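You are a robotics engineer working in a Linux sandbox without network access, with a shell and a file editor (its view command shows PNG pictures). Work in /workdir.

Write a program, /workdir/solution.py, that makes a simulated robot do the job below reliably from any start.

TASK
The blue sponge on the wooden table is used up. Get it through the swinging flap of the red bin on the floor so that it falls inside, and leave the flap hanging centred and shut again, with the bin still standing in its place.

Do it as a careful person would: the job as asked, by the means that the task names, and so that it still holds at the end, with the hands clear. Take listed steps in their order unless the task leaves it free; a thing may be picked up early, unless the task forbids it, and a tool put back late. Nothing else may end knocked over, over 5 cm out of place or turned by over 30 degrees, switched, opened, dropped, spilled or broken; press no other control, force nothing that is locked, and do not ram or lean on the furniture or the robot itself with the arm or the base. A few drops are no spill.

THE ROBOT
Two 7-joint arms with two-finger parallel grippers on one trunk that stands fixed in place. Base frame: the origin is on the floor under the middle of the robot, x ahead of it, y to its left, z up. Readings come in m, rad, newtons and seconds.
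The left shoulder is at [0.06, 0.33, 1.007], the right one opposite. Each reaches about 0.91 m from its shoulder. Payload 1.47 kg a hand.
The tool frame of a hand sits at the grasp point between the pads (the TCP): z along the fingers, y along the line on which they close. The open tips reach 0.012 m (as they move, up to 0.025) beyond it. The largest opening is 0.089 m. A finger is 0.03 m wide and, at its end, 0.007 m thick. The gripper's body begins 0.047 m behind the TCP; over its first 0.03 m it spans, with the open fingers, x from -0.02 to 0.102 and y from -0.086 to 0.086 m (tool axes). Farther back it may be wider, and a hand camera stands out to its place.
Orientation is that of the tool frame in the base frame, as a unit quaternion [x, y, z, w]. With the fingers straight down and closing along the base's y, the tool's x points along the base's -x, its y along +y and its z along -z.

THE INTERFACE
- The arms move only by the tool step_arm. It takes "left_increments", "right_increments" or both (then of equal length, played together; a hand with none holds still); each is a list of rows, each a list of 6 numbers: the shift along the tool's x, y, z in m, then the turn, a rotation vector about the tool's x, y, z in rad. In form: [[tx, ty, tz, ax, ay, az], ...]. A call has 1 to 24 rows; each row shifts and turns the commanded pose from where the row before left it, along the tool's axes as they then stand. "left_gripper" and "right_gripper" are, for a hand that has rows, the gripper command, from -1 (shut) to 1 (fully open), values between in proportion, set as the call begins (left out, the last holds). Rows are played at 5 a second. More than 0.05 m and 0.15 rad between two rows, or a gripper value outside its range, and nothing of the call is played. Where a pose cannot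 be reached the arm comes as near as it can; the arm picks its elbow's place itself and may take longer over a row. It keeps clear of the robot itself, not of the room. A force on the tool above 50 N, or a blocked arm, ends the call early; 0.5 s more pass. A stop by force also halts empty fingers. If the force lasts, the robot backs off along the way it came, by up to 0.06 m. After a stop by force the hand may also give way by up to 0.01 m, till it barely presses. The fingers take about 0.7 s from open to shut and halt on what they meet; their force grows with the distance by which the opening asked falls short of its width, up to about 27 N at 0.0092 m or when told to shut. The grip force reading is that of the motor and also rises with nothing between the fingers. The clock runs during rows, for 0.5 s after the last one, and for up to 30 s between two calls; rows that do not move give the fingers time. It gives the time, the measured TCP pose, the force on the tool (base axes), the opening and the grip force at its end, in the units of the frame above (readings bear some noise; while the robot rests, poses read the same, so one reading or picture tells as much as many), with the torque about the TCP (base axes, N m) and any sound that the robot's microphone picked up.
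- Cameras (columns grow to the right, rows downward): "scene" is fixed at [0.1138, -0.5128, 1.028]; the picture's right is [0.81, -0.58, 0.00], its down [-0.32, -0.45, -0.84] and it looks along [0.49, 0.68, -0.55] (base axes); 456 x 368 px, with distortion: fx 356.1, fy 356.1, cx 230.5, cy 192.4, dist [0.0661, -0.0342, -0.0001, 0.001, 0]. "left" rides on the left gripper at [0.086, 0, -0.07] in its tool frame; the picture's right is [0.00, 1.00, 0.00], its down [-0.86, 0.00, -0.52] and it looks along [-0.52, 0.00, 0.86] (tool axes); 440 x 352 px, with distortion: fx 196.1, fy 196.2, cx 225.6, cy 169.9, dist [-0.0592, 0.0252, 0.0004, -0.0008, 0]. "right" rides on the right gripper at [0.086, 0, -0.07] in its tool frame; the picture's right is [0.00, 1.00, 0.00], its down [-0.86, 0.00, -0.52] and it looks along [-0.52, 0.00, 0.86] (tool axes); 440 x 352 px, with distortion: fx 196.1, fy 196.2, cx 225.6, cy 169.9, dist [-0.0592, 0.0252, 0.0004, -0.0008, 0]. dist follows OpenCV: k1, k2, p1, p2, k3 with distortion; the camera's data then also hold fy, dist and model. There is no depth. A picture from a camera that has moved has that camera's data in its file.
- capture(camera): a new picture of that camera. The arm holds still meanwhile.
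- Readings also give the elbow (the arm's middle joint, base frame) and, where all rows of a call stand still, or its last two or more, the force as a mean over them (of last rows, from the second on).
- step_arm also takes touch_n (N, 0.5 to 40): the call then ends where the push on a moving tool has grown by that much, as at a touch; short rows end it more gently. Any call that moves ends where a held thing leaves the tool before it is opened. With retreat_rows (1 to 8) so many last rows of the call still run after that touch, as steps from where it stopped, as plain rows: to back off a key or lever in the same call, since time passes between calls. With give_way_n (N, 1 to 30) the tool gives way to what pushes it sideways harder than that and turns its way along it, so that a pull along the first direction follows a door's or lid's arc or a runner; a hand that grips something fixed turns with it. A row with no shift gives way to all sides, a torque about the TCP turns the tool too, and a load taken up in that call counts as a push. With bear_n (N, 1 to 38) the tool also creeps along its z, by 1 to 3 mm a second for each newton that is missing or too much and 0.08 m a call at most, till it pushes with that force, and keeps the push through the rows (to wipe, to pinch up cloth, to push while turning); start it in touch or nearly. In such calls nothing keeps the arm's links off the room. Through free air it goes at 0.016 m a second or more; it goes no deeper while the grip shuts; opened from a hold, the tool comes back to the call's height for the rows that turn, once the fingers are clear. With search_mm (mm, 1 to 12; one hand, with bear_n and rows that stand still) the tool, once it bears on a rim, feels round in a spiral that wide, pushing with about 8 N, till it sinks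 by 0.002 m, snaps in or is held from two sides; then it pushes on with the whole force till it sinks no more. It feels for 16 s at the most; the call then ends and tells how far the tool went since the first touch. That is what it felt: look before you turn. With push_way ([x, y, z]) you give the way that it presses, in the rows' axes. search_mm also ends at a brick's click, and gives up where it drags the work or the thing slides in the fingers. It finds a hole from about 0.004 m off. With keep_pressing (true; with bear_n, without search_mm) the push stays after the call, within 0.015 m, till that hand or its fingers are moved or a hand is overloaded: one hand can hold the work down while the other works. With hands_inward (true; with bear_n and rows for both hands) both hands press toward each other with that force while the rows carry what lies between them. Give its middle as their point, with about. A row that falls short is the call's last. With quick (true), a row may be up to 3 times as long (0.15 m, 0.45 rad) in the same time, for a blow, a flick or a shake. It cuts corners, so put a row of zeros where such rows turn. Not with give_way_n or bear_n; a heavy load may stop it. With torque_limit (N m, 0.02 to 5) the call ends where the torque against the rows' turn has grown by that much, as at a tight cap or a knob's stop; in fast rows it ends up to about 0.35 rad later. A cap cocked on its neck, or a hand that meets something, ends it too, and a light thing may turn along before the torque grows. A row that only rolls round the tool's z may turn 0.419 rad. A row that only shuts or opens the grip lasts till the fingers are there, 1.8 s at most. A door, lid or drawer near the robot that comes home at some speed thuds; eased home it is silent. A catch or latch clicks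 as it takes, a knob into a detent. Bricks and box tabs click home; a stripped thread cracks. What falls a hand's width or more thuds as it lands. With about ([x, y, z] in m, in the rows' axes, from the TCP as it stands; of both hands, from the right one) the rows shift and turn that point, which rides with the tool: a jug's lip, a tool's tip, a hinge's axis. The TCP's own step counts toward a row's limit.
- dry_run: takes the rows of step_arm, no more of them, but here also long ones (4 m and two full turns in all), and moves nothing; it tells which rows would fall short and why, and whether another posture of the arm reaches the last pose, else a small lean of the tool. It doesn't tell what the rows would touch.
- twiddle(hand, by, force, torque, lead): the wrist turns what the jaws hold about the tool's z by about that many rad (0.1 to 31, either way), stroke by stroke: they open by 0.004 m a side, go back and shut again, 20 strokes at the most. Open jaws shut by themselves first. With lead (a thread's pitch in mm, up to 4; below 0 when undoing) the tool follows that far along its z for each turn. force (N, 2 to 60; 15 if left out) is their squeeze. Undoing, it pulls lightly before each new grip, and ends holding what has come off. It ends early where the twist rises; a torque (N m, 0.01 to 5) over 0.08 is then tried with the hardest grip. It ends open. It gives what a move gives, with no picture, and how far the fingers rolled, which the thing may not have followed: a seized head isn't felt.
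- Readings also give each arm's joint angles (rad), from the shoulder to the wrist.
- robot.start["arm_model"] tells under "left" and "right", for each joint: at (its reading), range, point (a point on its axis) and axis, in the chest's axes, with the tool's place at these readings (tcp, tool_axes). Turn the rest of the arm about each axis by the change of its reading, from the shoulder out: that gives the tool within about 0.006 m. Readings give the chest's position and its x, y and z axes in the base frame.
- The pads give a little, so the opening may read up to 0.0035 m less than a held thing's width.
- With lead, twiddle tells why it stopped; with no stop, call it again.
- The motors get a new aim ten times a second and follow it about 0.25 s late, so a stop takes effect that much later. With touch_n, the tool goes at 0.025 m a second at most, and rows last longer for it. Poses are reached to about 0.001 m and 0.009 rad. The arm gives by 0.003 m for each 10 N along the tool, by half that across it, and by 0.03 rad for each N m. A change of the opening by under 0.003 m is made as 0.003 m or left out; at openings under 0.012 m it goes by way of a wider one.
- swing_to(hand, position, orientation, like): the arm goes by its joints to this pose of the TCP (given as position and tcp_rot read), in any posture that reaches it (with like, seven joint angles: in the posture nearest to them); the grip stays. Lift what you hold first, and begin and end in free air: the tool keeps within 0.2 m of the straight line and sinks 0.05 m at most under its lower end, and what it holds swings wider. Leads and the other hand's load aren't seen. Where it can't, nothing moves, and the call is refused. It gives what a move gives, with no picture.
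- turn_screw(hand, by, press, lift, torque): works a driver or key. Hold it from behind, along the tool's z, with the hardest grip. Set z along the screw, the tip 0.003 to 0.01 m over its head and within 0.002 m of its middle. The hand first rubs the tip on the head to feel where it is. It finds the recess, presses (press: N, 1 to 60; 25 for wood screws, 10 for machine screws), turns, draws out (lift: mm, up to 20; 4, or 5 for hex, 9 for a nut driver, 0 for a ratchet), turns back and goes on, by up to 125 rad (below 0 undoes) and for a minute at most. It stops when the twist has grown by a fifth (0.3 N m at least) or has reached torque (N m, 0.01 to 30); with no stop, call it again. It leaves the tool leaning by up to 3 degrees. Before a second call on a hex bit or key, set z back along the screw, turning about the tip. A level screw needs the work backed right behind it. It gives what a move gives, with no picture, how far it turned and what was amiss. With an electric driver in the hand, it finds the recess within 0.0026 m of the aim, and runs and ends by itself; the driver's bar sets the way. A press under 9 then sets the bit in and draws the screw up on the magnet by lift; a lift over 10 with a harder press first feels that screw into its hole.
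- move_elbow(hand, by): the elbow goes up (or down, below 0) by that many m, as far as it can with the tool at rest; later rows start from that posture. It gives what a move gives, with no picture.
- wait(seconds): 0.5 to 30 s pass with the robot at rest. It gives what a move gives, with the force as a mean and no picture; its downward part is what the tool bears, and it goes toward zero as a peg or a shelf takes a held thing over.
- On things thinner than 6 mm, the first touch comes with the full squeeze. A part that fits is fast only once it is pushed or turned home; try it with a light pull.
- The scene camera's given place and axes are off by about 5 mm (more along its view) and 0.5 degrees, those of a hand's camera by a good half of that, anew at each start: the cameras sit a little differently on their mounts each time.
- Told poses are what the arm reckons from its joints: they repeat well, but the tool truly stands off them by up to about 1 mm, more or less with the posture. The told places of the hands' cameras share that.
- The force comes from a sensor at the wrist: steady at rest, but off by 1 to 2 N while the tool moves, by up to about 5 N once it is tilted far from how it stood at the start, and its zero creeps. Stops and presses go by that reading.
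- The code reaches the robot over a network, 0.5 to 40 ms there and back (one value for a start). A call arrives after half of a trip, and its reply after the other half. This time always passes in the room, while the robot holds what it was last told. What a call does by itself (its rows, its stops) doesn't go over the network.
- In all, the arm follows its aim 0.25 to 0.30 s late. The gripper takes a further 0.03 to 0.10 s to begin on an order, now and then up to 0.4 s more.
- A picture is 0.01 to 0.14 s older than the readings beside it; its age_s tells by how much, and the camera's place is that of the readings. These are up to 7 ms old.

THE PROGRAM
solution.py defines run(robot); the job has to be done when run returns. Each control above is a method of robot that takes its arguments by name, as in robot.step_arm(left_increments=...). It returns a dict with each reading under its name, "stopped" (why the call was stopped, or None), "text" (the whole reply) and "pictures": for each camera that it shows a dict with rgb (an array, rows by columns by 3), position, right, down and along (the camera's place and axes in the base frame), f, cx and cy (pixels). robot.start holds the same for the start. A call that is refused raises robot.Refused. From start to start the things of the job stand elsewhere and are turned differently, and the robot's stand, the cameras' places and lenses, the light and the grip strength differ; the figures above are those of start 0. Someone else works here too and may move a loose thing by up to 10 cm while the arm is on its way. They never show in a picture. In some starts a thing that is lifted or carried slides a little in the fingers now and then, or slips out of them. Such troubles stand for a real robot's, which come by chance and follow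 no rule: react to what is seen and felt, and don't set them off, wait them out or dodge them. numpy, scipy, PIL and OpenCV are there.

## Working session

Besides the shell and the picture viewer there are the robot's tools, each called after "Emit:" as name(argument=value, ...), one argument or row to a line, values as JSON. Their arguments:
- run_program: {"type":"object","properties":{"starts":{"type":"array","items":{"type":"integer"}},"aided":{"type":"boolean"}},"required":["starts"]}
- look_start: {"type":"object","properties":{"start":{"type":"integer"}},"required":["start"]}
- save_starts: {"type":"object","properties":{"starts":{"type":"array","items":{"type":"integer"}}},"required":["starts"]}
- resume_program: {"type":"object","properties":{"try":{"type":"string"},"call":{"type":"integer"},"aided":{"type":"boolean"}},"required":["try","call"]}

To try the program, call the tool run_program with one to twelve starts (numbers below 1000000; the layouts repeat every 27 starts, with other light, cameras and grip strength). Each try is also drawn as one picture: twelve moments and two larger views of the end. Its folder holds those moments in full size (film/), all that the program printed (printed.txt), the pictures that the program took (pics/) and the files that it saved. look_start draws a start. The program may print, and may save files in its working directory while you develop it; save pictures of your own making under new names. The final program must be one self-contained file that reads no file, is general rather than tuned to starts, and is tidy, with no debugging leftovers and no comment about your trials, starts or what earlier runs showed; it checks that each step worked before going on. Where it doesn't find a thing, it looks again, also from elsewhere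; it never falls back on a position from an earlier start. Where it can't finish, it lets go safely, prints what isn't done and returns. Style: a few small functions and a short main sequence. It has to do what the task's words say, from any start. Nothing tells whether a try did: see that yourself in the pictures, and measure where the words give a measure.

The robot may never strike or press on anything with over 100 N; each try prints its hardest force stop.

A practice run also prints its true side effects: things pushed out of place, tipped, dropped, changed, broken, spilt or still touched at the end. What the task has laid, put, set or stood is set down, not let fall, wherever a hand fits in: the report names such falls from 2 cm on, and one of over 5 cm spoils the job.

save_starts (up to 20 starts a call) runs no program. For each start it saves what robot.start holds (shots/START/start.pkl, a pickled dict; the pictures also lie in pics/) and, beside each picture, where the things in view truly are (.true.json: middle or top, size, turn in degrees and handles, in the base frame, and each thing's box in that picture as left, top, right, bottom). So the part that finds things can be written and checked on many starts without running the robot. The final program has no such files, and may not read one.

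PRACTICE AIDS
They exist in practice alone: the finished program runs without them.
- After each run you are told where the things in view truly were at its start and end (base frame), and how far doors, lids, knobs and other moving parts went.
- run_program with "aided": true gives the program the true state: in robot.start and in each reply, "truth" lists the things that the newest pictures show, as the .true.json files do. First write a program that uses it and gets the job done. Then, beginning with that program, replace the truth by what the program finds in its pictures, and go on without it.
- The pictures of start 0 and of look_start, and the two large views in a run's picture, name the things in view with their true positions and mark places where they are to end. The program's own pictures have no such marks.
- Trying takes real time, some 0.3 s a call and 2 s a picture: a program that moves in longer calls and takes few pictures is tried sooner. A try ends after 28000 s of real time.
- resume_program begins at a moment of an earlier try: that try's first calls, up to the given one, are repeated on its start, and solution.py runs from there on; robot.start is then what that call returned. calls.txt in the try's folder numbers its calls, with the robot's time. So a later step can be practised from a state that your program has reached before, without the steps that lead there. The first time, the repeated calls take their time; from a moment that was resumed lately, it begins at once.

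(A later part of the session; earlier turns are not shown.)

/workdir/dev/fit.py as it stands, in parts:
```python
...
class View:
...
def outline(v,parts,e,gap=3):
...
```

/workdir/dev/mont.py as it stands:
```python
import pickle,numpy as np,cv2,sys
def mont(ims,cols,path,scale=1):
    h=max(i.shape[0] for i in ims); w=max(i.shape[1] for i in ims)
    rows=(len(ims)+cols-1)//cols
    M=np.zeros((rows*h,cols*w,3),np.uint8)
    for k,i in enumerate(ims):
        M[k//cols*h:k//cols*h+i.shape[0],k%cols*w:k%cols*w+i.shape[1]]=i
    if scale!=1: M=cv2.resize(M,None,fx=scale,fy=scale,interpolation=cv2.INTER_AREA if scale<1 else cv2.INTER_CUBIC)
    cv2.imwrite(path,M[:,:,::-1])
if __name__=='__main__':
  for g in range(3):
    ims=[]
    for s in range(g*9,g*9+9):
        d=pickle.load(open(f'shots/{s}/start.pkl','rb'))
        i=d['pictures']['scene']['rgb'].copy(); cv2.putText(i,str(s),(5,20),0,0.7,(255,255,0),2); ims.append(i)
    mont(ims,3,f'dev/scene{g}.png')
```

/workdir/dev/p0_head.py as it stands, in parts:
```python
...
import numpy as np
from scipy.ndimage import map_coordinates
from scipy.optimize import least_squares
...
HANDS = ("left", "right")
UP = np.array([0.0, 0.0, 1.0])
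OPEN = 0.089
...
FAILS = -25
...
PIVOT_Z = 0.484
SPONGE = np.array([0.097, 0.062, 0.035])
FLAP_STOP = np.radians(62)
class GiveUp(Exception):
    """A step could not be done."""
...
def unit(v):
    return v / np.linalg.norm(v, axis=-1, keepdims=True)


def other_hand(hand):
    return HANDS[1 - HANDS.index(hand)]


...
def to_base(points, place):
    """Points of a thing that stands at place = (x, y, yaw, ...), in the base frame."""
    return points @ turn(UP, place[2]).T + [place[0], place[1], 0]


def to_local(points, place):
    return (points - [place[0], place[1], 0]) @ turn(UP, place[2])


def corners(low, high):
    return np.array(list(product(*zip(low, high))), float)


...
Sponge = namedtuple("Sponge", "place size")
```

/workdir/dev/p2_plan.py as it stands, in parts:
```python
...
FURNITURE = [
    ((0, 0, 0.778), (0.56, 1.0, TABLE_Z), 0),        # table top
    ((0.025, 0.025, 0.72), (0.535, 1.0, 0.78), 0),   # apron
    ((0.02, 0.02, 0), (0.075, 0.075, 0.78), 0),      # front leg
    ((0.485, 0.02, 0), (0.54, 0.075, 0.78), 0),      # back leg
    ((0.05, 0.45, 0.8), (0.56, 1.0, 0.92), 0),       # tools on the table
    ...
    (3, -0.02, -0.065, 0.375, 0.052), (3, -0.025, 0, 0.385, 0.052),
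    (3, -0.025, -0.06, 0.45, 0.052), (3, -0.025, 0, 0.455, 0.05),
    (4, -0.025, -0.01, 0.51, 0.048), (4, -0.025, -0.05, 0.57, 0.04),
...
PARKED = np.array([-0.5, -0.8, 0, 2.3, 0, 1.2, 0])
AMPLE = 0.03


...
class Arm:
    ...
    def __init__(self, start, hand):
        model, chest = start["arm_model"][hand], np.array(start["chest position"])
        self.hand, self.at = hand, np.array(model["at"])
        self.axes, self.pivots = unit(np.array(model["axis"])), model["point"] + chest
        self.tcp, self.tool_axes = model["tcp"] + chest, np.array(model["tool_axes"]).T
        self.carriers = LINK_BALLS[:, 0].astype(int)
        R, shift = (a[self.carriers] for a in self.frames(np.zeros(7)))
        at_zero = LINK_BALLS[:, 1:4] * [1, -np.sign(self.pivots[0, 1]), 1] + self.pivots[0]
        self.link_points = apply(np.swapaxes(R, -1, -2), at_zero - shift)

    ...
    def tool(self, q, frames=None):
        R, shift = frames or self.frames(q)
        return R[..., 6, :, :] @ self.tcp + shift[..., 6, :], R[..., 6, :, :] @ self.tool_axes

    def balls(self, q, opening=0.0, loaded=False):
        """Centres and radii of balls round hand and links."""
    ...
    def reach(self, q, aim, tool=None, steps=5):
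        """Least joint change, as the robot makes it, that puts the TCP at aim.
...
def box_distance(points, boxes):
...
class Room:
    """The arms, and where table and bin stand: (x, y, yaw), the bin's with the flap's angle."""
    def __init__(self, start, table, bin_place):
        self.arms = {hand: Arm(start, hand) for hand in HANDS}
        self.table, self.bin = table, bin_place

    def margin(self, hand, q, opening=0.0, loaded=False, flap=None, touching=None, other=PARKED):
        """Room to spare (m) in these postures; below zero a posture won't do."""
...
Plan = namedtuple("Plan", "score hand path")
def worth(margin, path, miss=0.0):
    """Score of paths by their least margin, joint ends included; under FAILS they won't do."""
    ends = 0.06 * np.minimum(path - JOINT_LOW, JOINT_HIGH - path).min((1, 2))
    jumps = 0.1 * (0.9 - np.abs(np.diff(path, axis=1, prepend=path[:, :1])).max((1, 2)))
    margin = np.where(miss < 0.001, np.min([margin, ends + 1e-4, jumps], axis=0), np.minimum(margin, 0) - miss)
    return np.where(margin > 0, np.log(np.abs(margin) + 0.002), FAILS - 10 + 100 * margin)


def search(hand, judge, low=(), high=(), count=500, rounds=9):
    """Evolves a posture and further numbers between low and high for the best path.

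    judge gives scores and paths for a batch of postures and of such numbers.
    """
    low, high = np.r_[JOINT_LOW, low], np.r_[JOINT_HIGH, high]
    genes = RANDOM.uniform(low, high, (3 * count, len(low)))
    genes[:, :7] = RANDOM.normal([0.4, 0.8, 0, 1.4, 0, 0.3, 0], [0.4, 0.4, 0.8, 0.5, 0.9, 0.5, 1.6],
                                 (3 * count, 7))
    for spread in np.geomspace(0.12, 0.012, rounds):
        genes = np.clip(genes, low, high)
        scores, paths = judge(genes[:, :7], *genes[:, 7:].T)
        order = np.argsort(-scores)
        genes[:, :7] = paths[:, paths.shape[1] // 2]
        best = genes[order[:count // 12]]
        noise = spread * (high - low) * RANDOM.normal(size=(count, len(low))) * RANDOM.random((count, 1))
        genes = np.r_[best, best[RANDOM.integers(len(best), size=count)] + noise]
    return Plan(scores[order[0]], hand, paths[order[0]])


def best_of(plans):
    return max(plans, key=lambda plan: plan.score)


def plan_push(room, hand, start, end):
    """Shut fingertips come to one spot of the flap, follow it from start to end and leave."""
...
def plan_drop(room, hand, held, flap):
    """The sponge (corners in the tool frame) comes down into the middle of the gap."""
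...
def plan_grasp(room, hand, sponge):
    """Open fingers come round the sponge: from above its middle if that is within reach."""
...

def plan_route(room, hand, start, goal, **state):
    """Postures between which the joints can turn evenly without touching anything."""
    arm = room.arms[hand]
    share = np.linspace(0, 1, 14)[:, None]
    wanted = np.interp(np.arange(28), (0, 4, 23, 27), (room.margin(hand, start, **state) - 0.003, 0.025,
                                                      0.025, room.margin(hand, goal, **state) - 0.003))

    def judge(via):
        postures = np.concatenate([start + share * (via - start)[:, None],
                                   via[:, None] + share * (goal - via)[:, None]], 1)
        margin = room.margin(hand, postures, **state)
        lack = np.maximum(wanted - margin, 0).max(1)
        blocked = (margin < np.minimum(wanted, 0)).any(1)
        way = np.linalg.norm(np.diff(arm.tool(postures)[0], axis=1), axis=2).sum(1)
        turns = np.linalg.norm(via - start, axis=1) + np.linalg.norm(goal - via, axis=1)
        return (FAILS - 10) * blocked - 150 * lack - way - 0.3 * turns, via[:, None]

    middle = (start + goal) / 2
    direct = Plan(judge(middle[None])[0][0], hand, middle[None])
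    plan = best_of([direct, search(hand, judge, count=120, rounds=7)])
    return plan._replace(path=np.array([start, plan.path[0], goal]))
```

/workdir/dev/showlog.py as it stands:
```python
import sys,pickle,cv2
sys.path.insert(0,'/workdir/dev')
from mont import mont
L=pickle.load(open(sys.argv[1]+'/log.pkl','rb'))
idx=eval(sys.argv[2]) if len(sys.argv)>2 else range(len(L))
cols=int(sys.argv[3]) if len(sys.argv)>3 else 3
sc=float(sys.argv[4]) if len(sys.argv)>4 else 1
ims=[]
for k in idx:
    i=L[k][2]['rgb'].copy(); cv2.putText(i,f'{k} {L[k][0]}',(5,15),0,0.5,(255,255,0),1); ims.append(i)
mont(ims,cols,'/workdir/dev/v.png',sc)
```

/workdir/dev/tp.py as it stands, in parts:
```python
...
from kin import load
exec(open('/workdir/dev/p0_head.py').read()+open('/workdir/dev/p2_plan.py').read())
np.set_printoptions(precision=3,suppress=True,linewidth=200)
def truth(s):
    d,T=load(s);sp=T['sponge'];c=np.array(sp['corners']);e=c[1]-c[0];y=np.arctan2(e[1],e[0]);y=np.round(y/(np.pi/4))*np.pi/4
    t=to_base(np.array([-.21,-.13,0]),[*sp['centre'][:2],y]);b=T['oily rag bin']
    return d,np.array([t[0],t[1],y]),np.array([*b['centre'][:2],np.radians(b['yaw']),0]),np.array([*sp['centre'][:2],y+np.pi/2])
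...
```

```bash
cd /workdir/dev; cat > t9.py <<'EOF'
from tp import *
for s in range(40):
    d,t,b,sp=truth(s);room=Room(d,t,b);o='%2d'%s
    for h in HANDS:
        arm=room.arms[h];q=np.array(d[h+'_joint angles'])[None];p,R=arm.tool(q);ms=[]
        qo=np.array(d[other_hand(h)+'_joint angles'])
        for z in np.linspace(p[0,2],1.08,20):
            q,e=arm.reach(q,np.array([[p[0,0],p[0,1],z]]),R)
            c,r=arm.balls(q,0.0);ms.append((box_distance(to_local(c,t),FURNITURE)-r).min())
        o+=' | %s %s yaw %4.0f first %3.0f least %3.0f e %.0f q %s park %3.0f'%(h[0],p[0],np.degrees(np.arctan2(-R[0,1,0],-R[0,0,0])),ms[0]*1e3,min(ms)*1e3,e[0]*1e3,np.round(q[0,[1,3,5]],1),1e3*room.margin(h,PARKED,OPEN))
    print(o)
print(room.arms['left'].tool(PARKED),room.arms['right'].tool(PARKED))
EOF
python3 t9.py
```

```text
 0 | l [0.359 0.157 0.731] yaw   -0 first   1 least   1 e 0 q [-0.5  2.1  1.5] park  30 | r [ 0.545 -0.178  0.732] yaw   -0 first  18 least  18 e 0 q [0.2 1.6 1.5] park  30
 1 | l [0.356 0.163 0.817] yaw   -0 first  71 least  71 e 0 q [-0.5  2.2  1.5] park  30 | r [ 0.502 -0.197  0.81 ] yaw   -0 first  98 least  98 e 1 q [-0.1  1.8  1.4] park  30
 2 | l [0.364 0.144 0.739] yaw    0 first   2 least   2 e 0 q [-0.5  2.1  1.5] park  30 | r [ 0.593 -0.242  0.802] yaw   -0 first  24 least  24 e 0 q [0.4 1.4 1.5] park  30
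 3 | l [0.375 0.113 0.724] yaw    0 first  19 least  19 e 0 q [-0.3  2.   1.4] park  30 | r [ 0.584 -0.28   0.797] yaw    0 first -14 least -14 e 0 q [0.5 1.5 1.5] park  30
 4 | l [0.446 0.124 0.794] yaw    0 first  17 least  17 e 0 q [-0.2  1.9  1.4] park  30 | r [ 0.524 -0.212  0.721] yaw   -0 first  -5 least  -5 e 0 q [0.  1.7 1.4] park  30
 5 | l [0.364 0.142 0.773] yaw   -0 first   9 least   9 e 0 q [-0.4  2.1  1.5] park  30 | r [ 0.515 -0.343  0.776] yaw    0 first -31 least -31 e 0 q [0.3 1.8 1.4] park  30
 6 | l [0.359 0.156 0.773] yaw   -0 first  11 least  11 e 0 q [-0.5  2.1  1.4] park  30 | r [ 0.463 -0.199  0.794] yaw    0 first  86 least  86 e 4 q [-0.2  1.9  1.4] park  30
 7 | l [0.319 0.227 0.757] yaw   -0 first  20 least  20 e 0 q [-0.7  2.3  1.6] park  30 | r [ 0.438 -0.148  0.743] yaw   -0 first  79 least  79 e 0 q [-0.2  1.9  1.4] park  30
 8 | l [0.364 0.143 0.801] yaw   -0 first  65 least  65 e 0 q [-0.4  2.1  1.4] park  30 | r [ 0.548 -0.2    0.761] yaw    0 first  38 least  38 e 0 q [0.2 1.6 1.4] park  30
 9 | l [0.358 0.158 0.712] yaw   -0 first  -1 least  -1 e 0 q [-0.5  2.1  1.5] park  30 | r [ 0.475 -0.197  0.729] yaw   -0 first  42 least  42 e 4 q [-0.2  1.9  1.4] park  30
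10 | l [0.36  0.154 0.798] yaw   -0 first  27 least  27 e 0 q [-0.4  2.1  1.4] park  30 | r [ 0.48  -0.213  0.762] yaw    0 first  44 least  44 e 9 q [-0.2  1.9  1.4] park  30
11 | l [0.36  0.153 0.729] yaw   -0 first  68 least  68 e 0 q [-0.5  2.1  1.5] park  30 | r [ 0.45  -0.238  0.781] yaw   -0 first  71 least  70 e 8 q [-0.3  2.   1.4] park  30
12 | l [0.349 0.178 0.717] yaw   -0 first  24 least  24 e 0 q [-0.6  2.2  1.5] park  30 | r [ 0.496 -0.124  0.717] yaw    0 first 112 least 112 e 0 q [0.  1.7 1.4] park  30
13 | l [0.341 0.194 0.726] yaw    0 first   7 least   7 e 0 q [-0.6  2.2  1.5] park  30 | r [ 0.553 -0.128  0.807] yaw   -0 first  58 least  58 e 0 q [0.3 1.5 1.5] park  30
14 | l [0.371 0.124 0.811] yaw   -0 first  70 least  70 e 0 q [-0.4  2.1  1.4] park  30 | r [ 0.514 -0.306  0.76 ] yaw   -0 first   7 least   7 e 54 q [-0.1  1.8  1.4] park  30
15 | l [0.34  0.194 0.74 ] yaw   -0 first   7 least   7 e 0 q [-0.6  2.2  1.5] park  30 | r [ 0.582 -0.253  0.813] yaw   -0 first -32 least -32 e 0 q [0.5 1.5 1.6] park  30
16 | l [0.357 0.16  0.752] yaw   -0 first  27 least  27 e 0 q [-0.5  2.2  1.5] park  30 | r [ 0.634 -0.156  0.777] yaw   -0 first 101 least 101 e 0 q [0.6 1.1 1.6] park  30
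17 | l [0.34  0.195 0.75 ] yaw    0 first  -0 least  -0 e 0 q [-0.6  2.2  1.5] park  30 | r [ 0.474 -0.148  0.767] yaw   -0 first  85 least  85 e 0 q [-0.1  1.8  1.4] park  30
18 | l [0.346 0.182 0.809] yaw   -0 first  45 least  45 e 0 q [-0.6  2.2  1.5] park  30 | r [ 0.516 -0.241  0.76 ] yaw   -0 first -14 least -14 e 0 q [0.2 1.8 1.4] park  30
19 | l [0.354 0.166 0.742] yaw   -0 first   6 least   6 e 0 q [-0.5  2.2  1.5] park  30 | r [ 0.579 -0.257  0.819] yaw    0 first  13 least  13 e 0 q [0.4 1.5 1.5] park  30
20 | l [0.578 0.287 0.793] yaw   -0 first 188 least 188 e 0 q [0.4 1.5 1.5] park  30 | r [ 0.541 -0.255  0.805] yaw   -0 first  81 least  81 e 0 q [0.4 1.7 1.5] park  30
21 | l [0.313 0.236 0.774] yaw   -0 first  11 least  11 e 0 q [-0.8  2.3  1.6] park  30 | r [ 0.585 -0.123  0.804] yaw   -0 first  59 least  59 e 0 q [0.4 1.3 1.5] park  30
22 | l [0.484 0.166 0.747] yaw    0 first 126 least 126 e 0 q [-0.1  1.8  1.4] park  30 | r [ 0.496 -0.193  0.766] yaw    0 first 371 least 371 e 0 q [-0.1  1.8  1.4] park  30
23 | l [0.455 0.087 0.726] yaw   -0 first  43 least  43 e 0 q [-0.1  1.8  1.4] park  30 | r [ 0.47  -0.365  0.758] yaw    0 first  35 least  35 e 29 q [-0.2  2.   1.4] park  30
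24 | l [0.336 0.318 0.813] yaw    0 first  48 least  48 e 0 q [-0.8  2.3  1.6] park  30 | r [ 0.527 -0.014  0.733] yaw    0 first -19 least -19 e 0 q [0.3 1.3 1.5] park  30
25 | l [0.451 0.199 0.734] yaw   -0 first 175 least 175 e 2 q [-0.3  2.   1.4] park  30 | r [ 0.475 -0.235  0.71 ] yaw    0 first 498 least 498 e 16 q [-0.2  1.9  1.4] park  30
26 | l [0.357 0.163 0.815] yaw   -0 first  24 least  24 e 0 q [-0.5  2.2  1.5] park  30 | r [ 0.558 -0.138  0.743] yaw   -0 first  59 least  59 e 0 q [0.3 1.5 1.5] park  30
27 | l [0.354 0.168 0.801] yaw   -0 first  24 least  24 e 0 q [-0.5  2.2  1.5] park  30 | r [ 0.604 -0.212  0.779] yaw    0 first  15 least  15 e 0 q [0.5 1.3 1.6] park  30
28 | l [0.358 0.159 0.756] yaw   -0 first  38 least  38 e 0 q [-0.5  2.2  1.5] park  30 | r [ 0.553 -0.161  0.717] yaw   -0 first  50 least  50 e 0 q [0.2 1.5 1.5] park  30
29 | l [0.367 0.136 0.713] yaw    0 first   3 least   3 e 0 q [-0.4  2.1  1.4] park  30 | r [ 0.494 -0.244  0.76 ] yaw    0 first  24 least  24 e 0 q [0.3 1.8 1.5] park  30
30 | l [0.367 0.138 0.78 ] yaw    0 first  13 least  13 e 0 q [-0.4  2.1  1.4] park  30 | r [ 0.43  -0.24   0.714] yaw    0 first  78 least  77 e 6 q [-0.3  2.1  1.4] park  30
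31 | l [0.375 0.111 0.778] yaw   -0 first  24 least  24 e 0 q [-0.4  2.   1.4] park  30 | r [ 0.526 -0.237  0.726] yaw   -0 first -15 least -15 e 1 q [-0.   1.7  1.4] park  30
32 | l [0.374 0.114 0.737] yaw   -0 first  19 least  19 e 0 q [-0.4  2.   1.4] park  30 | r [ 0.462 -0.281  0.724] yaw   -0 first  28 least  22 e 24 q [-0.2  2.   1.4] park  30
33 | l [0.369 0.13  0.744] yaw   -0 first   7 least   7 e 0 q [-0.4  2.1  1.4] park  30 | r [ 0.541 -0.236  0.75 ] yaw    0 first -17 least -17 e 0 q [0.1 1.7 1.4] park  30
34 | l [0.349 0.179 0.797] yaw   -0 first  38 least  38 e 0 q [-0.6  2.2  1.5] park  30 | r [ 0.488 -0.168  0.786] yaw   -0 first  44 least  44 e 0 q [-0.2  1.8  1.4] park  30
35 | l [0.371 0.124 0.735] yaw    0 first  46 least  46 e 0 q [-0.4  2.1  1.4] park  30 | r [ 0.609 -0.241  0.773] yaw   -0 first  -0 least  -0 e 0 q [0.6 1.3 1.6] park  30
36 | l [0.585 0.137 0.817] yaw    0 first  33 least  33 e 0 q [0.4 1.3 1.5] park  30 | r [ 0.49  -0.248  0.713] yaw   -0 first  17 least  17 e 23 q [-0.2  1.9  1.4] park  30
37 | l [0.362 0.148 0.807] yaw    0 first  29 least  29 e 0 q [-0.4  2.1  1.4] park  30 | r [ 0.425 -0.183  0.759] yaw   -0 first 101 least 101 e 0 q [-0.4  2.   1.4] park  30
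38 | l [0.348 0.179 0.806] yaw   -0 first  83 least  83 e 0 q [-0.6  2.2  1.5] park  30 | r [ 0.555 -0.255  0.75 ] yaw    0 first -12 least -12 e 0 q [0.3 1.6 1.5] park  30
39 | l [0.344 0.186 0.779] yaw    0 first  58 least  58 e 0 q [-0.6  2.2  1.5] park  30 | r [ 0.444 -0.13   0.723] yaw   -0 first 145 least 145 e 0 q [-0.2  1.9  1.4] park  30
(array([0.355, 0.491, 1.16 ]), array([[ 0.793,  0.48 ,  0.375],
       [ 0.434, -0.878,  0.205],
       [ 0.427,  0.   , -0.904]])) (array([ 0.355, -0.492,  1.16 ]), array([[ 0.793, -0.479,  0.375],
       [-0.433, -0.878, -0.205],
       [ 0.427,  0.   , -0.904]]))
```

```bash
cd /workdir/dev; python3 - <<'EOF'
s=open('p2_plan.py').read()
s=s.replace('''    (3, -0.025, -0.06, 0.45, 0.052), (3, -0.025, 0, 0.455, 0.05),''','''    (3, -0.025, -0.06, 0.45, 0.052), (3, -0.025, 0, 0.455, 0.05), (3, 0.015, -0.07, 0.335, 0.045),''')
s=s.replace('''def plan_route(''','''def plan_look(room, hand):
    """A posture from which the hand's camera has the flap's far side in outline."""
    arm = room.arms[hand]
    top = to_base(corners((-0.14, -0.09, 0.46), (0.14, 0.09, 0.46))[::2], room.bin)

    def judge(q):
        p, tool = arm.tool(q)
        eye = p + tool @ CAMERA
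        u, v, w = (to_local(eye, room.bin) - [0, 0, PIVOT_Z - 0.11]).T
        away = np.hypot(v, w)
        grazes = np.arctan2(np.abs(v), w) - np.arccos(np.minimum(0.113 / away, 1))
        askew = np.linalg.norm(unit(top.mean(0) - eye) - tool @ [-0.25, 0, 0.97], axis=1)
        rays = eye[:, None, None] + np.linspace(0, 1, 12)[:, None, None] * (top - eye[:, None])[:, None]
        hidden = (box_distance(to_local(rays, room.table), FURNITURE[:4]) < 0.015).any(1).sum(1)
        flaws = np.square([(grazes + 0.65) / 0.15, (away - 0.38) / 0.08, u / 0.2, askew / 0.2]).sum(0)
        margin = room.margin(hand, np.stack([q] * 3, 1), flap=[-FLAP_STOP, 0, FLAP_STOP]).min(1)
        return worth(margin, q[:, None]) - np.log1p(flaws + hidden), q[:, None]

    return search(hand, judge, rounds=12)


def plan_route(''')
s=s.replace("AMPLE = 0.03\n","CAMERA = np.array([0.086, 0, -0.07])\nAMPLE = 0.03\n")
open('p2_plan.py','w').write(s)
EOF
cat > t10.py <<'EOF'
from tp import *
def one(s):
    d,t,b,sp=truth(s);room=Room(d,t,b);o='%2d'%s
    for h in HANDS:
        t0=time.time();pl=plan_look(room,h);arm=room.arms[h];p,R=arm.tool(pl.path[0]);eye=p+R@CAMERA
        e=to_local(eye,b);ask=np.degrees(np.arccos(unit(np.r_[b[:2],.46]-eye)@R@unit(np.array([-.25,0,.97]))))
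        o+=' | %s %5.1f eye %s ask %2.0f q %s %.1f'%(h[0],pl.score,np.round(e,2),ask,np.round(pl.path[0],1),time.time()-t0)
    return o
from multiprocessing import Pool
with Pool(2) as P:
    for o in P.imap(one,range(27)): print(o,flush=True)
EOF
python3 t10.py
```

```text
 0 | l  -3.5 eye [0.01 0.21 0.68] ask  0 q [ 1.   1.2 -0.   1.2 -0.6  1.2  0.5] 0.4 | r  -3.5 eye [0.   0.22 0.69] ask  1 q [ 0.9  0.8 -0.5  2.1  1.7  0.8  0.6] 0.3
 1 | l  -3.7 eye [ 0.1  -0.21  0.68] ask  1 q [ 1.   1.  -0.6  1.7 -1.7 -0.   0.5] 0.4 | r  -3.4 eye [ 0.   -0.22  0.68] ask  0 q [ 0.8  1.1 -0.3  1.6 -0.8 -0.1 -1.1] 0.3
 2 | l  -3.5 eye [ 0.01 -0.23  0.68] ask  1 q [ 1.   1.2 -0.4  1.2 -0.3  0.7 -1.6] 0.3 | r  -3.5 eye [-0.03 -0.22  0.68] ask  1 q [ 0.8  1.1 -0.6  1.6 -1.7 -0.3 -1.2] 0.3
 3 | l  -3.7 eye [-0.08 -0.2   0.68] ask  2 q [ 0.7  1.1  0.5  1.4 -1.   1.3  0.4] 0.3 | r  -3.5 eye [-0.02 -0.22  0.68] ask  1 q [ 0.4  0.7 -0.1  2.1  1.3  0.6  0.7] 0.3
 4 | l  -3.4 eye [0.   0.22 0.68] ask  1 q [ 0.6  1.1  0.6  1.4 -1.3  1.2  0.1] 0.3 | r  -3.5 eye [-0.02  0.23  0.69] ask  1 q [ 0.6  0.6 -0.2  2.2  1.8  0.5  0.9] 0.3
 5 | l  -3.5 eye [-0.01  0.21  0.68] ask  0 q [ 0.8  1.1  0.5  1.4 -1.   1.3  0.1] 0.3 | r  -3.5 eye [ 0.   -0.2   0.69] ask  1 q [ 0.6  1.1  0.3  1.2 -0.4  1.3 -0.1] 0.3
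 6 | l  -3.4 eye [ 0.01 -0.22  0.69] ask  1 q [ 0.4  0.8  0.1  1.9 -1.9  0.2 -1. ] 0.3 | r  -3.5 eye [-0.02 -0.22  0.68] ask  1 q [ 0.7  0.8 -0.1  1.9 -1.6  0.4 -0.1] 0.3
 7 | l  -3.7 eye [-0.1  -0.2   0.69] ask  2 q [ 1.3  1.2 -0.6  1.3 -0.1  0.9  0.1] 0.3 | r  -3.5 eye [-0.04 -0.21  0.68] ask  1 q [ 0.6  0.9 -0.3  1.7  1.3  0.7  0.5] 0.3
 8 | l  -4.1 eye [0.16 0.19 0.68] ask  3 q [ 0.7  1.3  0.3  1.1 -1.2  1.1  0.3] 0.3 | r  -3.6 eye [0.06 0.21 0.68] ask  2 q [ 0.3  1.  -0.   1.6  1.1  0.6  1. ] 0.3
 9 | l  -3.6 eye [ 0.03 -0.21  0.69] ask  3 q [-0.   1.3  0.9  1.6  1.4 -0.6  0.3] 0.3 | r  -3.5 eye [ 0.06 -0.21  0.68] ask  0 q [ 1.3  1.2 -0.6  1.7 -0.6  0.4  0.7] 0.3
10 | l  -4.0 eye [-0.07  0.17  0.68] ask  5 q [ 0.6  0.8  0.3  2.3  0.9 -0.6  1.9] 0.3 | r  -3.5 eye [-0.   -0.21  0.68] ask  2 q [ 0.7  1.2 -0.7  1.2  1.2  1.3  0.9] 0.3
11 | l  -3.5 eye [-0.   -0.2   0.69] ask  2 q [-0.1  0.9  0.7  2.   1.6 -0.2  0.7] 0.3 | r  -3.5 eye [ 0.04 -0.21  0.69] ask  1 q [ 1.   0.9 -0.2  1.6 -0.6  0.7 -0.8] 0.3
12 | l  -3.6 eye [-0.   -0.2   0.68] ask  2 q [ 0.4  1.1  0.1  1.3  0.   1.2 -0.3] 0.3 | r  -3.5 eye [-0.01 -0.22  0.68] ask  1 q [-0.   1.1  0.6  1.6 -0.1  0.9  0.6] 0.3
13 | l  -3.5 eye [-0.   -0.21  0.68] ask  1 q [ 0.7  1.   0.1  1.5 -0.6  1.1 -0.7] 0.3 | r  -3.5 eye [ 0.03 -0.23  0.69] ask  1 q [0.4 0.7 0.2 2.1 1.6 0.3 0.3] 0.3
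14 | l  -3.6 eye [-0.05  0.23  0.7 ] ask  1 q [ 1.5  0.9 -0.3  2.1  1.4 -0.3  2.1] 0.3 | r  -3.4 eye [-0.01  0.22  0.68] ask  0 q [ 1.   0.7 -0.2  2.2 -1.3  0.4  0. ] 0.3
15 | l  -3.7 eye [ 0.05 -0.19  0.68] ask  2 q [ 1.2  0.8 -0.2  2.2  1.4 -0.3  2.4] 0.3 | r  -3.5 eye [ 0.   -0.21  0.68] ask  1 q [ 0.9  0.8  0.1  1.8 -1.   0.7 -0.9] 0.3
16 | l  -3.5 eye [ 0.   -0.21  0.69] ask  1 q [ 0.7  1.1  0.4  1.4 -0.8  1.3  0.1] 0.3 | r  -3.5 eye [-0.   -0.22  0.68] ask  0 q [0.3 0.7 0.1 2.1 1.2 0.6 1.5] 0.3
17 | l  -3.4 eye [-0.01 -0.22  0.69] ask  0 q [ 1.1  1.4 -0.7  1.1  0.   0.7 -0.6] 0.3 | r  -3.5 eye [-0.06 -0.22  0.68] ask  2 q [ 0.7  1.3 -0.7  1.1 -1.8 -0.5 -1.7] 0.3
18 | l  -3.6 eye [0.08 0.21 0.68] ask  1 q [ 0.9  1.2  0.   1.2 -0.7  1.1  0.1] 0.3 | r  -3.5 eye [0.03 0.2  0.69] ask  1 q [0.2 0.8 0.3 1.9 1.3 0.2 0.2] 0.3
19 | l  -4.4 eye [ 0.15 -0.14  0.65] ask  3 q [ 1.2  1.3 -0.9  1.7 -1.1 -0.2 -2.2] 0.3 | r  -3.8 eye [0.12 0.2  0.68] ask  3 q [ 0.3  1.   0.   1.5  1.4  0.4 -0.1] 0.3
20 | l  -3.5 eye [-0.03 -0.21  0.68] ask  1 q [0.  0.7 0.3 2.2 1.4 0.4 1.6] 0.3 | r  -3.5 eye [-0.02  0.22  0.68] ask  1 q [-0.1  0.9  0.4  1.8  0.2  0.8  1.1] 0.3
21 | l  -3.4 eye [-0.   -0.23  0.69] ask  0 q [ 0.1  1.   0.4  1.5 -0.1  1.2  0.2] 0.3 | r  -3.6 eye [-0.05 -0.2   0.68] ask  1 q [ 0.9  1.  -0.5  1.6  1.   1.2 -0.3] 0.3
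22 | l  -3.5 eye [-0.01 -0.22  0.68] ask  1 q [ 0.7  0.9  0.2  1.8 -1.2  0.7 -1.2] 0.3 | r  -3.6 eye [-0.06 -0.2   0.67] ask  1 q [ 0.8  0.8  0.1  1.9 -1.6  0.5 -1.6] 0.3
23 | l  -3.5 eye [-0.02  0.21  0.68] ask  1 q [ 0.1  1.   0.7  1.8  2.1 -0.2 -0.5] 0.3 | r  -3.6 eye [-0.06  0.21  0.69] ask  2 q [ 0.9  0.8 -0.1  1.9 -0.7  0.8  0.2] 0.3
24 | l  -4.2 eye [-0.14  0.17  0.66] ask  4 q [ 1.   1.  -0.3  2.3 -2.   0.8 -1.8] 0.3 | r  -3.8 eye [-0.12  0.2   0.67] ask  2 q [ 1.6  1.3 -0.7  1.6  0.2  0.1 -0.8] 0.3
25 | l  -3.5 eye [-0.02  0.2   0.68] ask  2 q [ 0.6  1.3 -0.5  1.1  1.3  0.9  1.3] 0.3 | r  -3.5 eye [ 0.01 -0.22  0.69] ask  1 q [-0.2  1.4  0.4  1.1  0.6  0.7 -0.7] 0.3
26 | l  -3.4 eye [ 0.01 -0.22  0.68] ask  0 q [ 0.7  1.  -0.3  1.7 -1.2  0.3 -0. ] 0.3 | r  -3.5 eye [ 0.01 -0.22  0.68] ask  0 q [ 0.9  1.2 -0.1  1.5  1.4 -0.3  1.1] 0.3
```

```bash
cd /workdir/dev; python3 - <<'EOF'
s=open('p2_plan.py').read()
s=s.replace('''        self.table, self.bin = table, bin_place
''','''        self.table, self.bin = table, bin_place
''')
s=s.replace('''def search(hand, judge, low=(), high=(), count=500, rounds=9):
    """Evolves a posture and further numbers between low and high for the best path.

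    judge gives scores and paths for a batch of postures and of such numbers.
    """''','''def search(arm, judge, low=(), high=(), count=500, rounds=9):
    """Evolves a posture and further numbers between low and high for the best path.

    judge gives scores and paths for a batch of postures and of such numbers.
    Of equally good paths, one that begins near the arm's present posture wins.
    """''')
s=s.replace('''                                 (3 * count, 7))
''','''                                 (3 * count, 7))
    genes[:count // 5, :7] = arm.posture
''')
s=s.replace("order = np.argsort(-scores)","order = np.argsort(0.1 * np.linalg.norm(paths[:, 0] - arm.posture, axis=1) - scores)")
s=s.replace("return Plan(scores[order[0]], hand, paths[order[0]])","return Plan(scores[order[0]], arm.hand, paths[order[0]])")
s=s.replace("search(hand, judge","search(arm, judge")
s=s.replace("self.hand, self.at = hand, np.array(model[\"at\"])","self.hand, self.at = hand, np.array(model[\"at\"])\n        self.posture = np.array(start[f\"{hand}_joint angles\"])")
s=s.replace("def plan_route(room, hand, start, goal, **state):","def plan_route(room, hand, goal, **state):")
s=s.replace('''    arm = room.arms[hand]
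    share = np.linspace''','''    arm = room.arms[hand]
    start, state["other"] = arm.posture, room.arms[other_hand(hand)].posture
    share = np.linspace''')
open('p2_plan.py','w').write(s)
s=open('p0_head.py').read()
s=s.replace("from scipy.ndimage","from scipy.interpolate import interp1d\nfrom scipy.ndimage")
open('p0_head.py','w').write(s)
EOF
cat > p3_move.py <<'EOF'


# ---------------------------------------------------------------- moving

class Body:
    """The robot's controls, its newest readings and what is known of the room."""

    def __init__(self, robot):
        self.robot, self.now = robot, robot.start
        self.room = Room(robot.start, None, None)

    def call(self, control, **arguments):
        """Runs a control; false if it was stopped."""
        self.now = getattr(self.robot, control)(**arguments)
        for hand, arm in self.room.arms.items():
            arm.posture = np.array(self.now[f"{hand}_joint angles"])
        return not self.now["stopped"]

    def pose(self, hand):
        tool = Rotation.from_quat(self.now[f"{hand}_tcp_rot"]).as_matrix()
        return np.array(self.now[f"{hand}_position"]), tool

    def opening(self, hand):
        return self.now[f"{hand}_grip_width"]

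    def grip(self, hand, opening):
        rows = {f"{hand}_increments": [[0.0] * 6] * 5, f"{hand}_gripper": 2 * opening / OPEN - 1}
        self.call("step_arm", **rows)

    def glide(self, hand, poses, step=0.03, **options):
        """Straight moves through poses, step m to the row; false if stopped on the way."""
        rows, (p, tool) = [], self.pose(hand)
        for next_p, next_tool in poses:
            twist = Rotation.from_matrix(tool.T @ next_tool).as_rotvec()
            n = int(max(np.linalg.norm(next_p - p), np.linalg.norm(twist) / 4) / step) + 1
            for k in range(n):
                axes = tool @ Rotation.from_rotvec(twist * k / n).as_matrix()
                rows.append((np.r_[(next_p - p) @ axes, twist] / n).tolist())
            p, tool = next_p, next_tool
        return all(self.call("step_arm", **{f"{hand}_increments": rows[i:i + 24]}, **options)
                   for i in range(0, len(rows), 24))

    def shift(self, hand, by, **options):
        p, tool = self.pose(hand)
        return self.glide(hand, [(p + by, tool)], **options)

    def follow(self, hand, postures, **options):
        return self.glide(hand, map(self.room.arms[hand].tool, postures), **options)

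    def swing(self, hand, goal, **state):
        """Goes by the joints to a posture, round what is in the way; false if stopped."""
        arm = self.room.arms[hand]
        if np.abs(arm.posture - goal).max() < 0.02:
            return True
        route = plan_route(self.room, hand, goal, opening=self.opening(hand), **state)
        if route.score < FAILS:
            raise GiveUp(f"there is no free way for the {hand} arm")
        for a, b in zip(route.path, route.path[1:]):
            for q in np.linspace(a, b, int(np.abs(b - a).max() / 0.7) + 2)[1:]:
                p, tool = arm.tool(q)
                if not self.call("swing_to", hand=hand, position=p.tolist(), like=q.tolist(),
                                 orientation=Rotation.from_matrix(tool).as_quat().tolist()):
                    return False
        return True

    def go_to(self, plan, **state):
        """Brings the arm to the beginning of a plan, with the other arm out of the way."""
        if plan.score < FAILS:
            raise GiveUp("the place is out of reach")
        other = other_hand(plan.hand)
        if np.abs(self.room.arms[other].posture - PARKED).max() > 0.2:
            self.swing(other, PARKED)
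        return self.swing(plan.hand, plan.path[0], **state)

    def view(self, camera):
        self.call("wait", seconds=0.5)
        return View(self.robot.capture(camera=camera)["pictures"][camera])
EOF
cat > aided_steps.py <<'EOF'

import pickle,time
np.set_printoptions(precision=3,suppress=True,linewidth=200)
LOG=[];TR={}
def snap(body,cam,tag):
    body.call("wait",seconds=0.5);r=body.robot.capture(camera=cam);note(r)
    LOG.append((tag,cam,r['pictures'][cam],list(TR.values()),{k:v for k,v in body.now.items() if k!='pictures'}))
def note(r):
    t=r.get('truth');t=t['things'] if isinstance(t,dict) else t
    for x in t or []: TR[x['name']]=x
def true_bin():
    b=TR['oily rag bin'];f=TR['oily rag bin flap'];return np.array([*b['centre'][:2],np.arctan2(f['axis'][1],f['axis'][0]),np.radians(f['now'])])
def true_sponge():
    sp=TR['sponge'];c=np.array(sp['corners']);e=c[1]-c[0];f=c[3]-c[0]
    if np.linalg.norm(f)>np.linalg.norm(e): e=f
    return Sponge(np.array([*sp['centre'][:2],np.arctan2(e[1],e[0])]),SPONGE)
_call=Body.call
def call(self,control,**a):
    ok=_call(self,control,**a);note(self.now)
    if not ok or self.now.get('heard'): print('   ',control,'stopped:',self.now['stopped'],'heard:',self.now.get('heard'))
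    if control=='swing_to':
        e=np.abs(self.room.arms[a['hand']].posture-a['like']).max()
        if e>.12: print('    posture off',e)
    return ok
Body.call=call
def look_bin(body,hand,tag):
    body.go_to(plan_look(body.room,hand));snap(body,hand,tag);body.room.bin=true_bin();print(tag,body.room.bin[:3],'flap',np.degrees(body.room.bin[3]),'tilt',TR['oily rag bin']['tilt']);return body.room.bin[3]
def swing_flap(body,hand,goal,slack):
    room=body.room;side=0
    for _ in range(5):
        angle=look_bin(body,hand,'flap')
        if abs(angle-goal)<slack: return
        if np.sign(angle-goal)!=side:
            side=np.sign(angle-goal);start=goal+side*max(abs(angle-goal),.2)
            plan=best_of(plan_push(room,h,start,goal) for h in HANDS);hand=plan.hand;aim=goal+side*np.radians(3)
            print('push',plan.hand,plan.score)
        else: aim-=angle-goal
        angles=np.linspace(start,goal,5);last=interp1d(angles,plan.path[2:7],axis=0,fill_value='extrapolate')(aim)
        body.go_to(plan)
        body.follow(hand,[plan.path[1],*plan.path[2:7][side*(angles-aim)>0.01],last],step=.005,touch_n=8)
        print('   aim',np.degrees(aim),'force',body.now[hand+'_ft_force'],'dq',np.abs(room.arms[hand].posture-last).max(),'dp',body.pose(hand)[0]-room.arms[hand].tool(last)[0])
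        body.follow(hand,last+plan.path[7:]-plan.path[6])
def main(robot):
    body=Body(robot);room=body.room;note(robot.start)
    for h in HANDS:
        body.shift(h,(1.08-body.pose(h)[0][2])*UP,**{h+'_gripper':-1});print(h,body.pose(h)[0],room.arms[h].posture)
    for c in (*HANDS,'scene'): snap(body,c,'survey')
    sp=true_sponge();y=np.round((sp.place[2]%np.pi-np.pi/2)/(np.pi/4))*np.pi/4
    room.table=np.r_[to_base(np.array([-.21,-.13,0]),[*sp.place[:2],y])[:2],y];room.bin=true_bin()
    hand=best_of(plan_grasp(room,h,sp) for h in HANDS).hand
    held=corners([-.0485,-.031,-.008],[.0485,.031,.027])
    opts=[]
    for a in np.radians([58,-58]):
        pl=[best_of(plan_push(room,h,0,a) for h in HANDS),best_of(plan_push(room,h,a,0) for h in HANDS),plan_drop(room,hand,held,a)]
        opts.append((sum(p.score for p in pl),a,pl[0].hand,pl[1].hand));print(opts[-1])
    _,a,oh,sh=max(opts)
    swing_flap(body,oh,a,np.radians(5))
    for attempt in range(4):
        sp=true_sponge();plan=best_of(plan_grasp(room,h,sp) for h in HANDS);hand=plan.hand
        body.go_to(plan);body.grip(hand,OPEN);snap(body,hand,'hover')
        if np.abs(true_sponge().place[:2]-sp.place[:2]).max()>.004: print('MOVED at hover',true_sponge().place-sp.place);continue
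        body.follow(hand,plan.path[1:2]);snap(body,hand,'near')
        if np.abs(true_sponge().place[:2]-sp.place[:2]).max()>.004: print('MOVED near',true_sponge().place-sp.place);body.follow(hand,plan.path[:1]);continue
        body.follow(hand,plan.path[2:],touch_n=6);snap(body,hand,'round')
        body.grip(hand,0.0);print('grip',body.opening(hand),body.now[hand+'_grasp_force'],body.now[hand+'_ft_force'])
        p,R=body.pose(hand)
        if np.linalg.norm(p[:2]-sp.place[:2])>.025:
            body.shift(hand,.07*unit((room.arms[hand].pivots[0]-p)*[1,1,0])+.003*UP,step=.01);snap(body,hand,'dragged');body.grip(hand,OPEN);body.shift(hand,.08*unit(UP-R[:,2]));continue
        ok=body.follow(hand,plan.path[1::-1],step=.015);snap(body,hand,'lifted');print('lifted',ok,body.opening(hand),TR['sponge']['centre'],body.pose(hand)[0])
        if body.opening(hand)<.015: continue
        held=(to_base(corners(-SPONGE/2,SPONGE/2)+[0,0,.8375],sp.place)-p)@R
        plan=plan_drop(room,hand,held,room.bin[3]);print('drop',plan.score)
        ok=body.go_to(plan,loaded=True);snap(body,hand,'over');print('over',ok,body.opening(hand),(np.array(TR['sponge']['centre'])-body.pose(hand)[0])@body.pose(hand)[1],held.mean(0))
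        if body.opening(hand)<.015: continue
        body.follow(hand,plan.path[1:],touch_n=6);snap(body,hand,'down');print('down',body.now[hand+'_ft_force'])
        body.grip(hand,OPEN);snap(body,hand,'let go');body.follow(hand,plan.path[1::-1]);snap(body,hand,'up');body.grip(hand,0);break
    swing_flap(body,sh,0,np.radians(1))
    print('clock',body.now['clock'])
def run(robot):
    try: main(robot)
    finally: pickle.dump(LOG,open('log.pkl','wb'))
EOF
cat p0_head.py p2_plan.py p3_move.py aided_steps.py > ../solution.py
```

```text
(no output)
```

Emit:
run_program(
  starts=[0,1],
  aided=true,
)

```text
start 0: the program ran to its end; ended at 224 s after 133 calls; force stops 0; side effects: none; picture: runs/009_start0/film.png
truly, at the start (base frame, m): sponge middle [0.6, 0.32, 0.838]; oily rag bin middle [0.532, 0.026, 0.249], turned 175.0 degrees; drum pump crank middle [0.629, -0.4, 0.789], turned to 0.0 degrees (shut 0.0, open 360.0); oily rag bin flap middle [0.532, 0.028, 0.456], turned to 0.0 degrees (shut 0.0, open -62.0)
truly, at the end (base frame, m): oily rag bin middle [0.532, 0.026, 0.249], turned 175.0 degrees; oily rag bin flap middle [0.532, 0.028, 0.455], turned to 1.6 degrees (shut 0.0, open -62.0)
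truly, parts that move: drum pump crank turns from 0 (shut) to 360 (open) degrees: 0 at the start, 0 to 0 on the way, 0 at the end; oily rag bin flap turns from 0 (shut) to -62 (open) degrees: 0 at the start, -58 to 1.6 on the way, 1.6 at the end
left [0.359 0.157 1.08 ] [ 0.073 -0.489  0.346  2.149  0.159  1.457 -2.779]
right [ 0.545 -0.179  1.08 ] [-0.548  0.161  0.935  1.595 -0.131  1.447 -2.742]
(np.float64(-12.051534117908488), np.float64(1.0122909661567112), 'left', 'left')
(np.float64(-11.364033327542039), np.float64(-1.0122909661567112), 'right', 'left')
flap [0.532 0.026 3.062] flap 0.0 tilt 0
push right -3.583521504716463
   aim -55.00000000000001 force [-0.2, -1.7, 0.9] dq 0.02766496031025334 dp [ 0.    -0.     0.001]
flap [0.532 0.026 3.062] flap -52.3 tilt 0
   aim -60.70000000000002 force [0.1, -1.8, 0.4] dq 0.035871411705472034 dp [-0.001  0.     0.001]
flap [0.532 0.026 3.062] flap -58.00000000000001 tilt 0
grip 0.0259 23.7 [-0.4, 0.6, 6.3]
lifted True 0.0256 [0.599, 0.321, 0.936] [0.599 0.321 0.953]
drop -4.36908723383419
over True 0.0256 [0.    0.001 0.017] [-0.001  0.002  0.013]
down [0.2, -0.1, -0.2]
flap [0.532 0.026 3.062] flap -58.00000000000001 tilt 0
push right -3.4420193761824103
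   aim -3.0000000000000004 force [0.1, -0.1, 0.1] dq 0.0042609258354191215 dp [-0.001  0.002 -0.   ]
flap [0.532 0.026 3.062] flap -5.5 tilt 0
    step_arm stopped: None heard: thud
   aim 2.4999999999999996 force [-0.7, 0.6, 0.6] dq 0.00606085677581214 dp [ 0.    -0.001 -0.001]
flap [0.532 0.026 3.062] flap 1.6 tilt 0
push left -3.4420193761824103
   aim 3.0000000000000004 force [0.0, 0.2, 0.0] dq 0.016147019809914176 dp [0.    0.001 0.   ]
flap [0.532 0.026 3.062] flap 1.6 tilt 0
   aim 1.4000000000000001 force [-0.1, 0.0, 0.1] dq 0.01407022314085482 dp [ 0.  0. -0.]
flap [0.532 0.026 3.062] flap 1.6 tilt 0
   aim -0.19999999999999987 force [0.0, 0.1, 0.4] dq 0.015993172671805556 dp [-0.  0.  0.]
clock 223.6

start 1: the program crashed; ended at 8 s after 8 calls; force stops 0; side effects: none; picture: runs/009_start1/film.png
truly, at the start (base frame, m): sponge middle [0.65, 0.32, 0.838]; oily rag bin middle [0.743, 0.068, 0.249], turned -93.0 degrees; drum pump crank middle [0.679, -0.4, 0.789], turned to 0.0 degrees (shut 0.0, open 360.0)
truly, at the end (base frame, m): sponge middle [0.65, 0.32, 0.838]; oily rag bin middle [0.743, 0.068, 0.249], turned -93.0 degrees; drum pump crank middle [0.679, -0.4, 0.789], turned to 0.0 degrees (shut 0.0, open 360.0)
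truly, parts that move: drum pump crank turns from 0 (shut) to 360 (open) degrees: 0 at the start, 0 to 0 on the way, 0 at the end
left [0.355 0.163 1.08 ] [ 0.983 -0.513 -0.353  2.164 -0.171  1.463 -2.452]
right [ 0.503 -0.196  1.08 ] [-0.995 -0.182  1.182  1.784  0.169  1.424 -2.981]
Traceback (most recent call last):
  File "solution.py", line 573, in run
    try: main(robot)
         ~~~~^^^^^^^
  File "solution.py", line 542, in main
    room.table=np.r_[to_base(np.array([-.21,-.13,0]),[*sp.place[:2],y])[:2],y];room.bin=true_bin()
                                                                                        ~~~~~~~~^^
  File "solution.py", line 505, in true_bin
    b=TR['oily rag bin'];f=TR['oily rag bin flap'];return np.array([*b['centre'][:2],np.arctan2(f['axis'][1],f['axis'][0]),np.radians(f['now'])])
                           ~~^^^^^^^^^^^^^^^^^^^^^
KeyError: 'oily rag bin flap'
```

View /workdir/runs/009_start0/film.png

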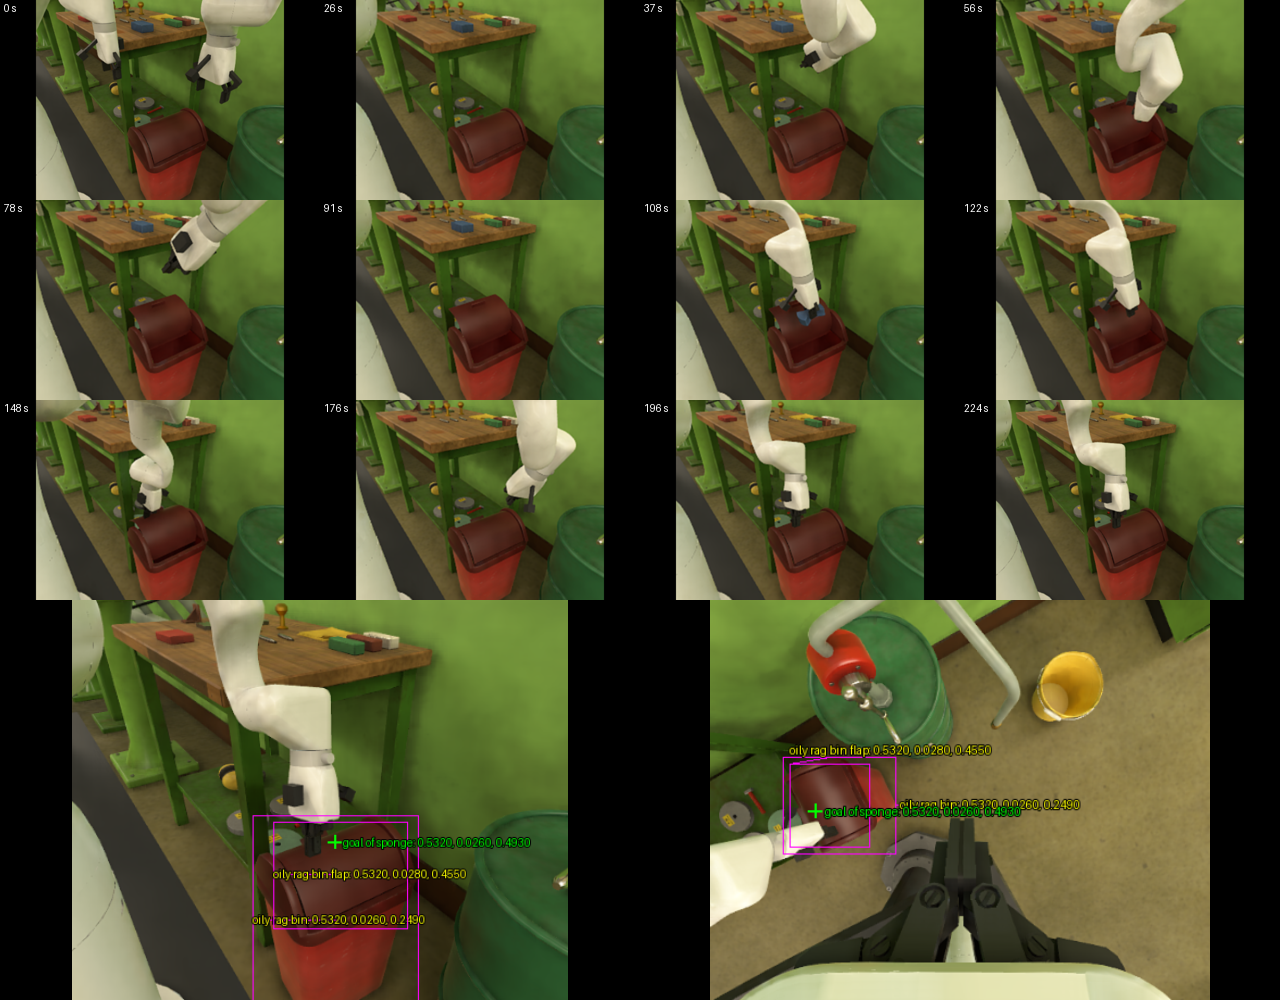

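```bash
cd /workdir; python3 dev/showlog.py runs/009_start0 "range(16)" 4 0.9; cat runs/009_start0/calls.txt | cut -c1-150 | head -140
```

```text
1 3.0 s step_arm
2 5.9 s step_arm
3 6.9 s wait
4 6.9 s capture
5 7.9 s wait
6 7.9 s capture
7 8.9 s wait
8 8.9 s capture
9 26.1 s swing_to
10 27.6 s swing_to
11 29.1 s swing_to
12 30.6 s swing_to
13 32.1 s swing_to
14 33.4 s swing_to
15 34.8 s swing_to
16 36.1 s swing_to
17 37.5 s swing_to
18 38.8 s swing_to
19 39.8 s wait
20 39.8 s capture
21 44.1 s swing_to
22 45.2 s swing_to
23 50.6 s step_arm
24 52.1 s step_arm
25 53.5 s step_arm
26 55.4 s swing_to
27 56.5 s swing_to
28 57.5 s wait
29 57.5 s capture
30 58.7 s swing_to
31 60.1 s swing_to
32 65.5 s step_arm
33 67.4 s step_arm
34 68.9 s step_arm
35 70.4 s swing_to
36 71.9 s swing_to
37 72.9 s wait
38 72.9 s capture
39 76.4 s swing_to
40 77.8 s swing_to
41 79.9 s swing_to
42 82.0 s swing_to
43 83.3 s swing_to
44 85.4 s swing_to
45 86.7 s swing_to
46 88.0 s swing_to
47 90.9 s step_arm
48 91.9 s wait
49 91.9 s capture
50 93.1 s step_arm
51 94.1 s wait
52 94.1 s capture
53 96.6 s step_arm
54 97.6 s wait
55 97.6 s capture
56 99.8 s step_arm
57 101.9 s step_arm
58 102.9 s wait
59 102.9 s capture
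60 105.7 s swing_to
61 106.9 s swing_to
62 108.0 s swing_to
63 109.0 s wait
64 109.0 s capture
65 113.2 s step_arm
66 114.2 s wait
67 114.2 s capture
68 116.2 s step_arm
69 117.2 s wait
70 117.2 s capture
71 118.5 s step_arm
72 119.5 s wait
73 119.5 s capture
74 121.7 s step_arm
75 123.2 s swing_to
76 124.7 s swing_to
77 126.1 s swing_to
78 127.1 s wait
79 127.1 s capture
80 131.2 s swing_to
81 132.7 s swing_to
82 134.2 s swing_to
83 135.7 s swing_to
84 137.0 s swing_to
85 139.2 s swing_to
86 141.3 s swing_to
87 142.8 s swing_to
88 148.1 s step_arm
89 150.6 s step_arm
90 152.1 s step_arm
91 154.5 s swing_to
92 155.9 s swing_to
93 156.9 s wait
94 156.9 s capture
95 158.2 s swing_to
96 159.7 s swing_to
97 161.3 s swing_to
98 166.6 s step_arm
99 168.8 s step_arm
100 170.1 s step_arm
101 171.8 s swing_to
102 173.1 s swing_to
103 175.2 s swing_to
104 176.2 s wait
105 176.2 s capture
106 181.1 s swing_to
107 182.5 s swing_to
108 184.0 s swing_to
109 186.1 s swing_to
110 187.7 s swing_to
111 189.1 s swing_to
112 192.8 s step_arm
113 194.3 s step_arm
114 195.9 s swing_to
115 197.1 s swing_to
116 198.3 s swing_to
117 199.3 s wait
118 199.3 s capture
119 200.7 s swing_to
120 201.9 s swing_to
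121 203.1 s swing_to
122 207.2 s step_arm
123 208.7 s step_arm
124 210.4 s swing_to
125 211.7 s swing_to
126 213.1 s swing_to
127 214.1 s wait
128 214.1 s capture
129 215.4 s swing_to
130 216.8 s swing_to
131 218.2 s swing_to
132 222.1 s step_arm
133 223.6 s step_arm
```

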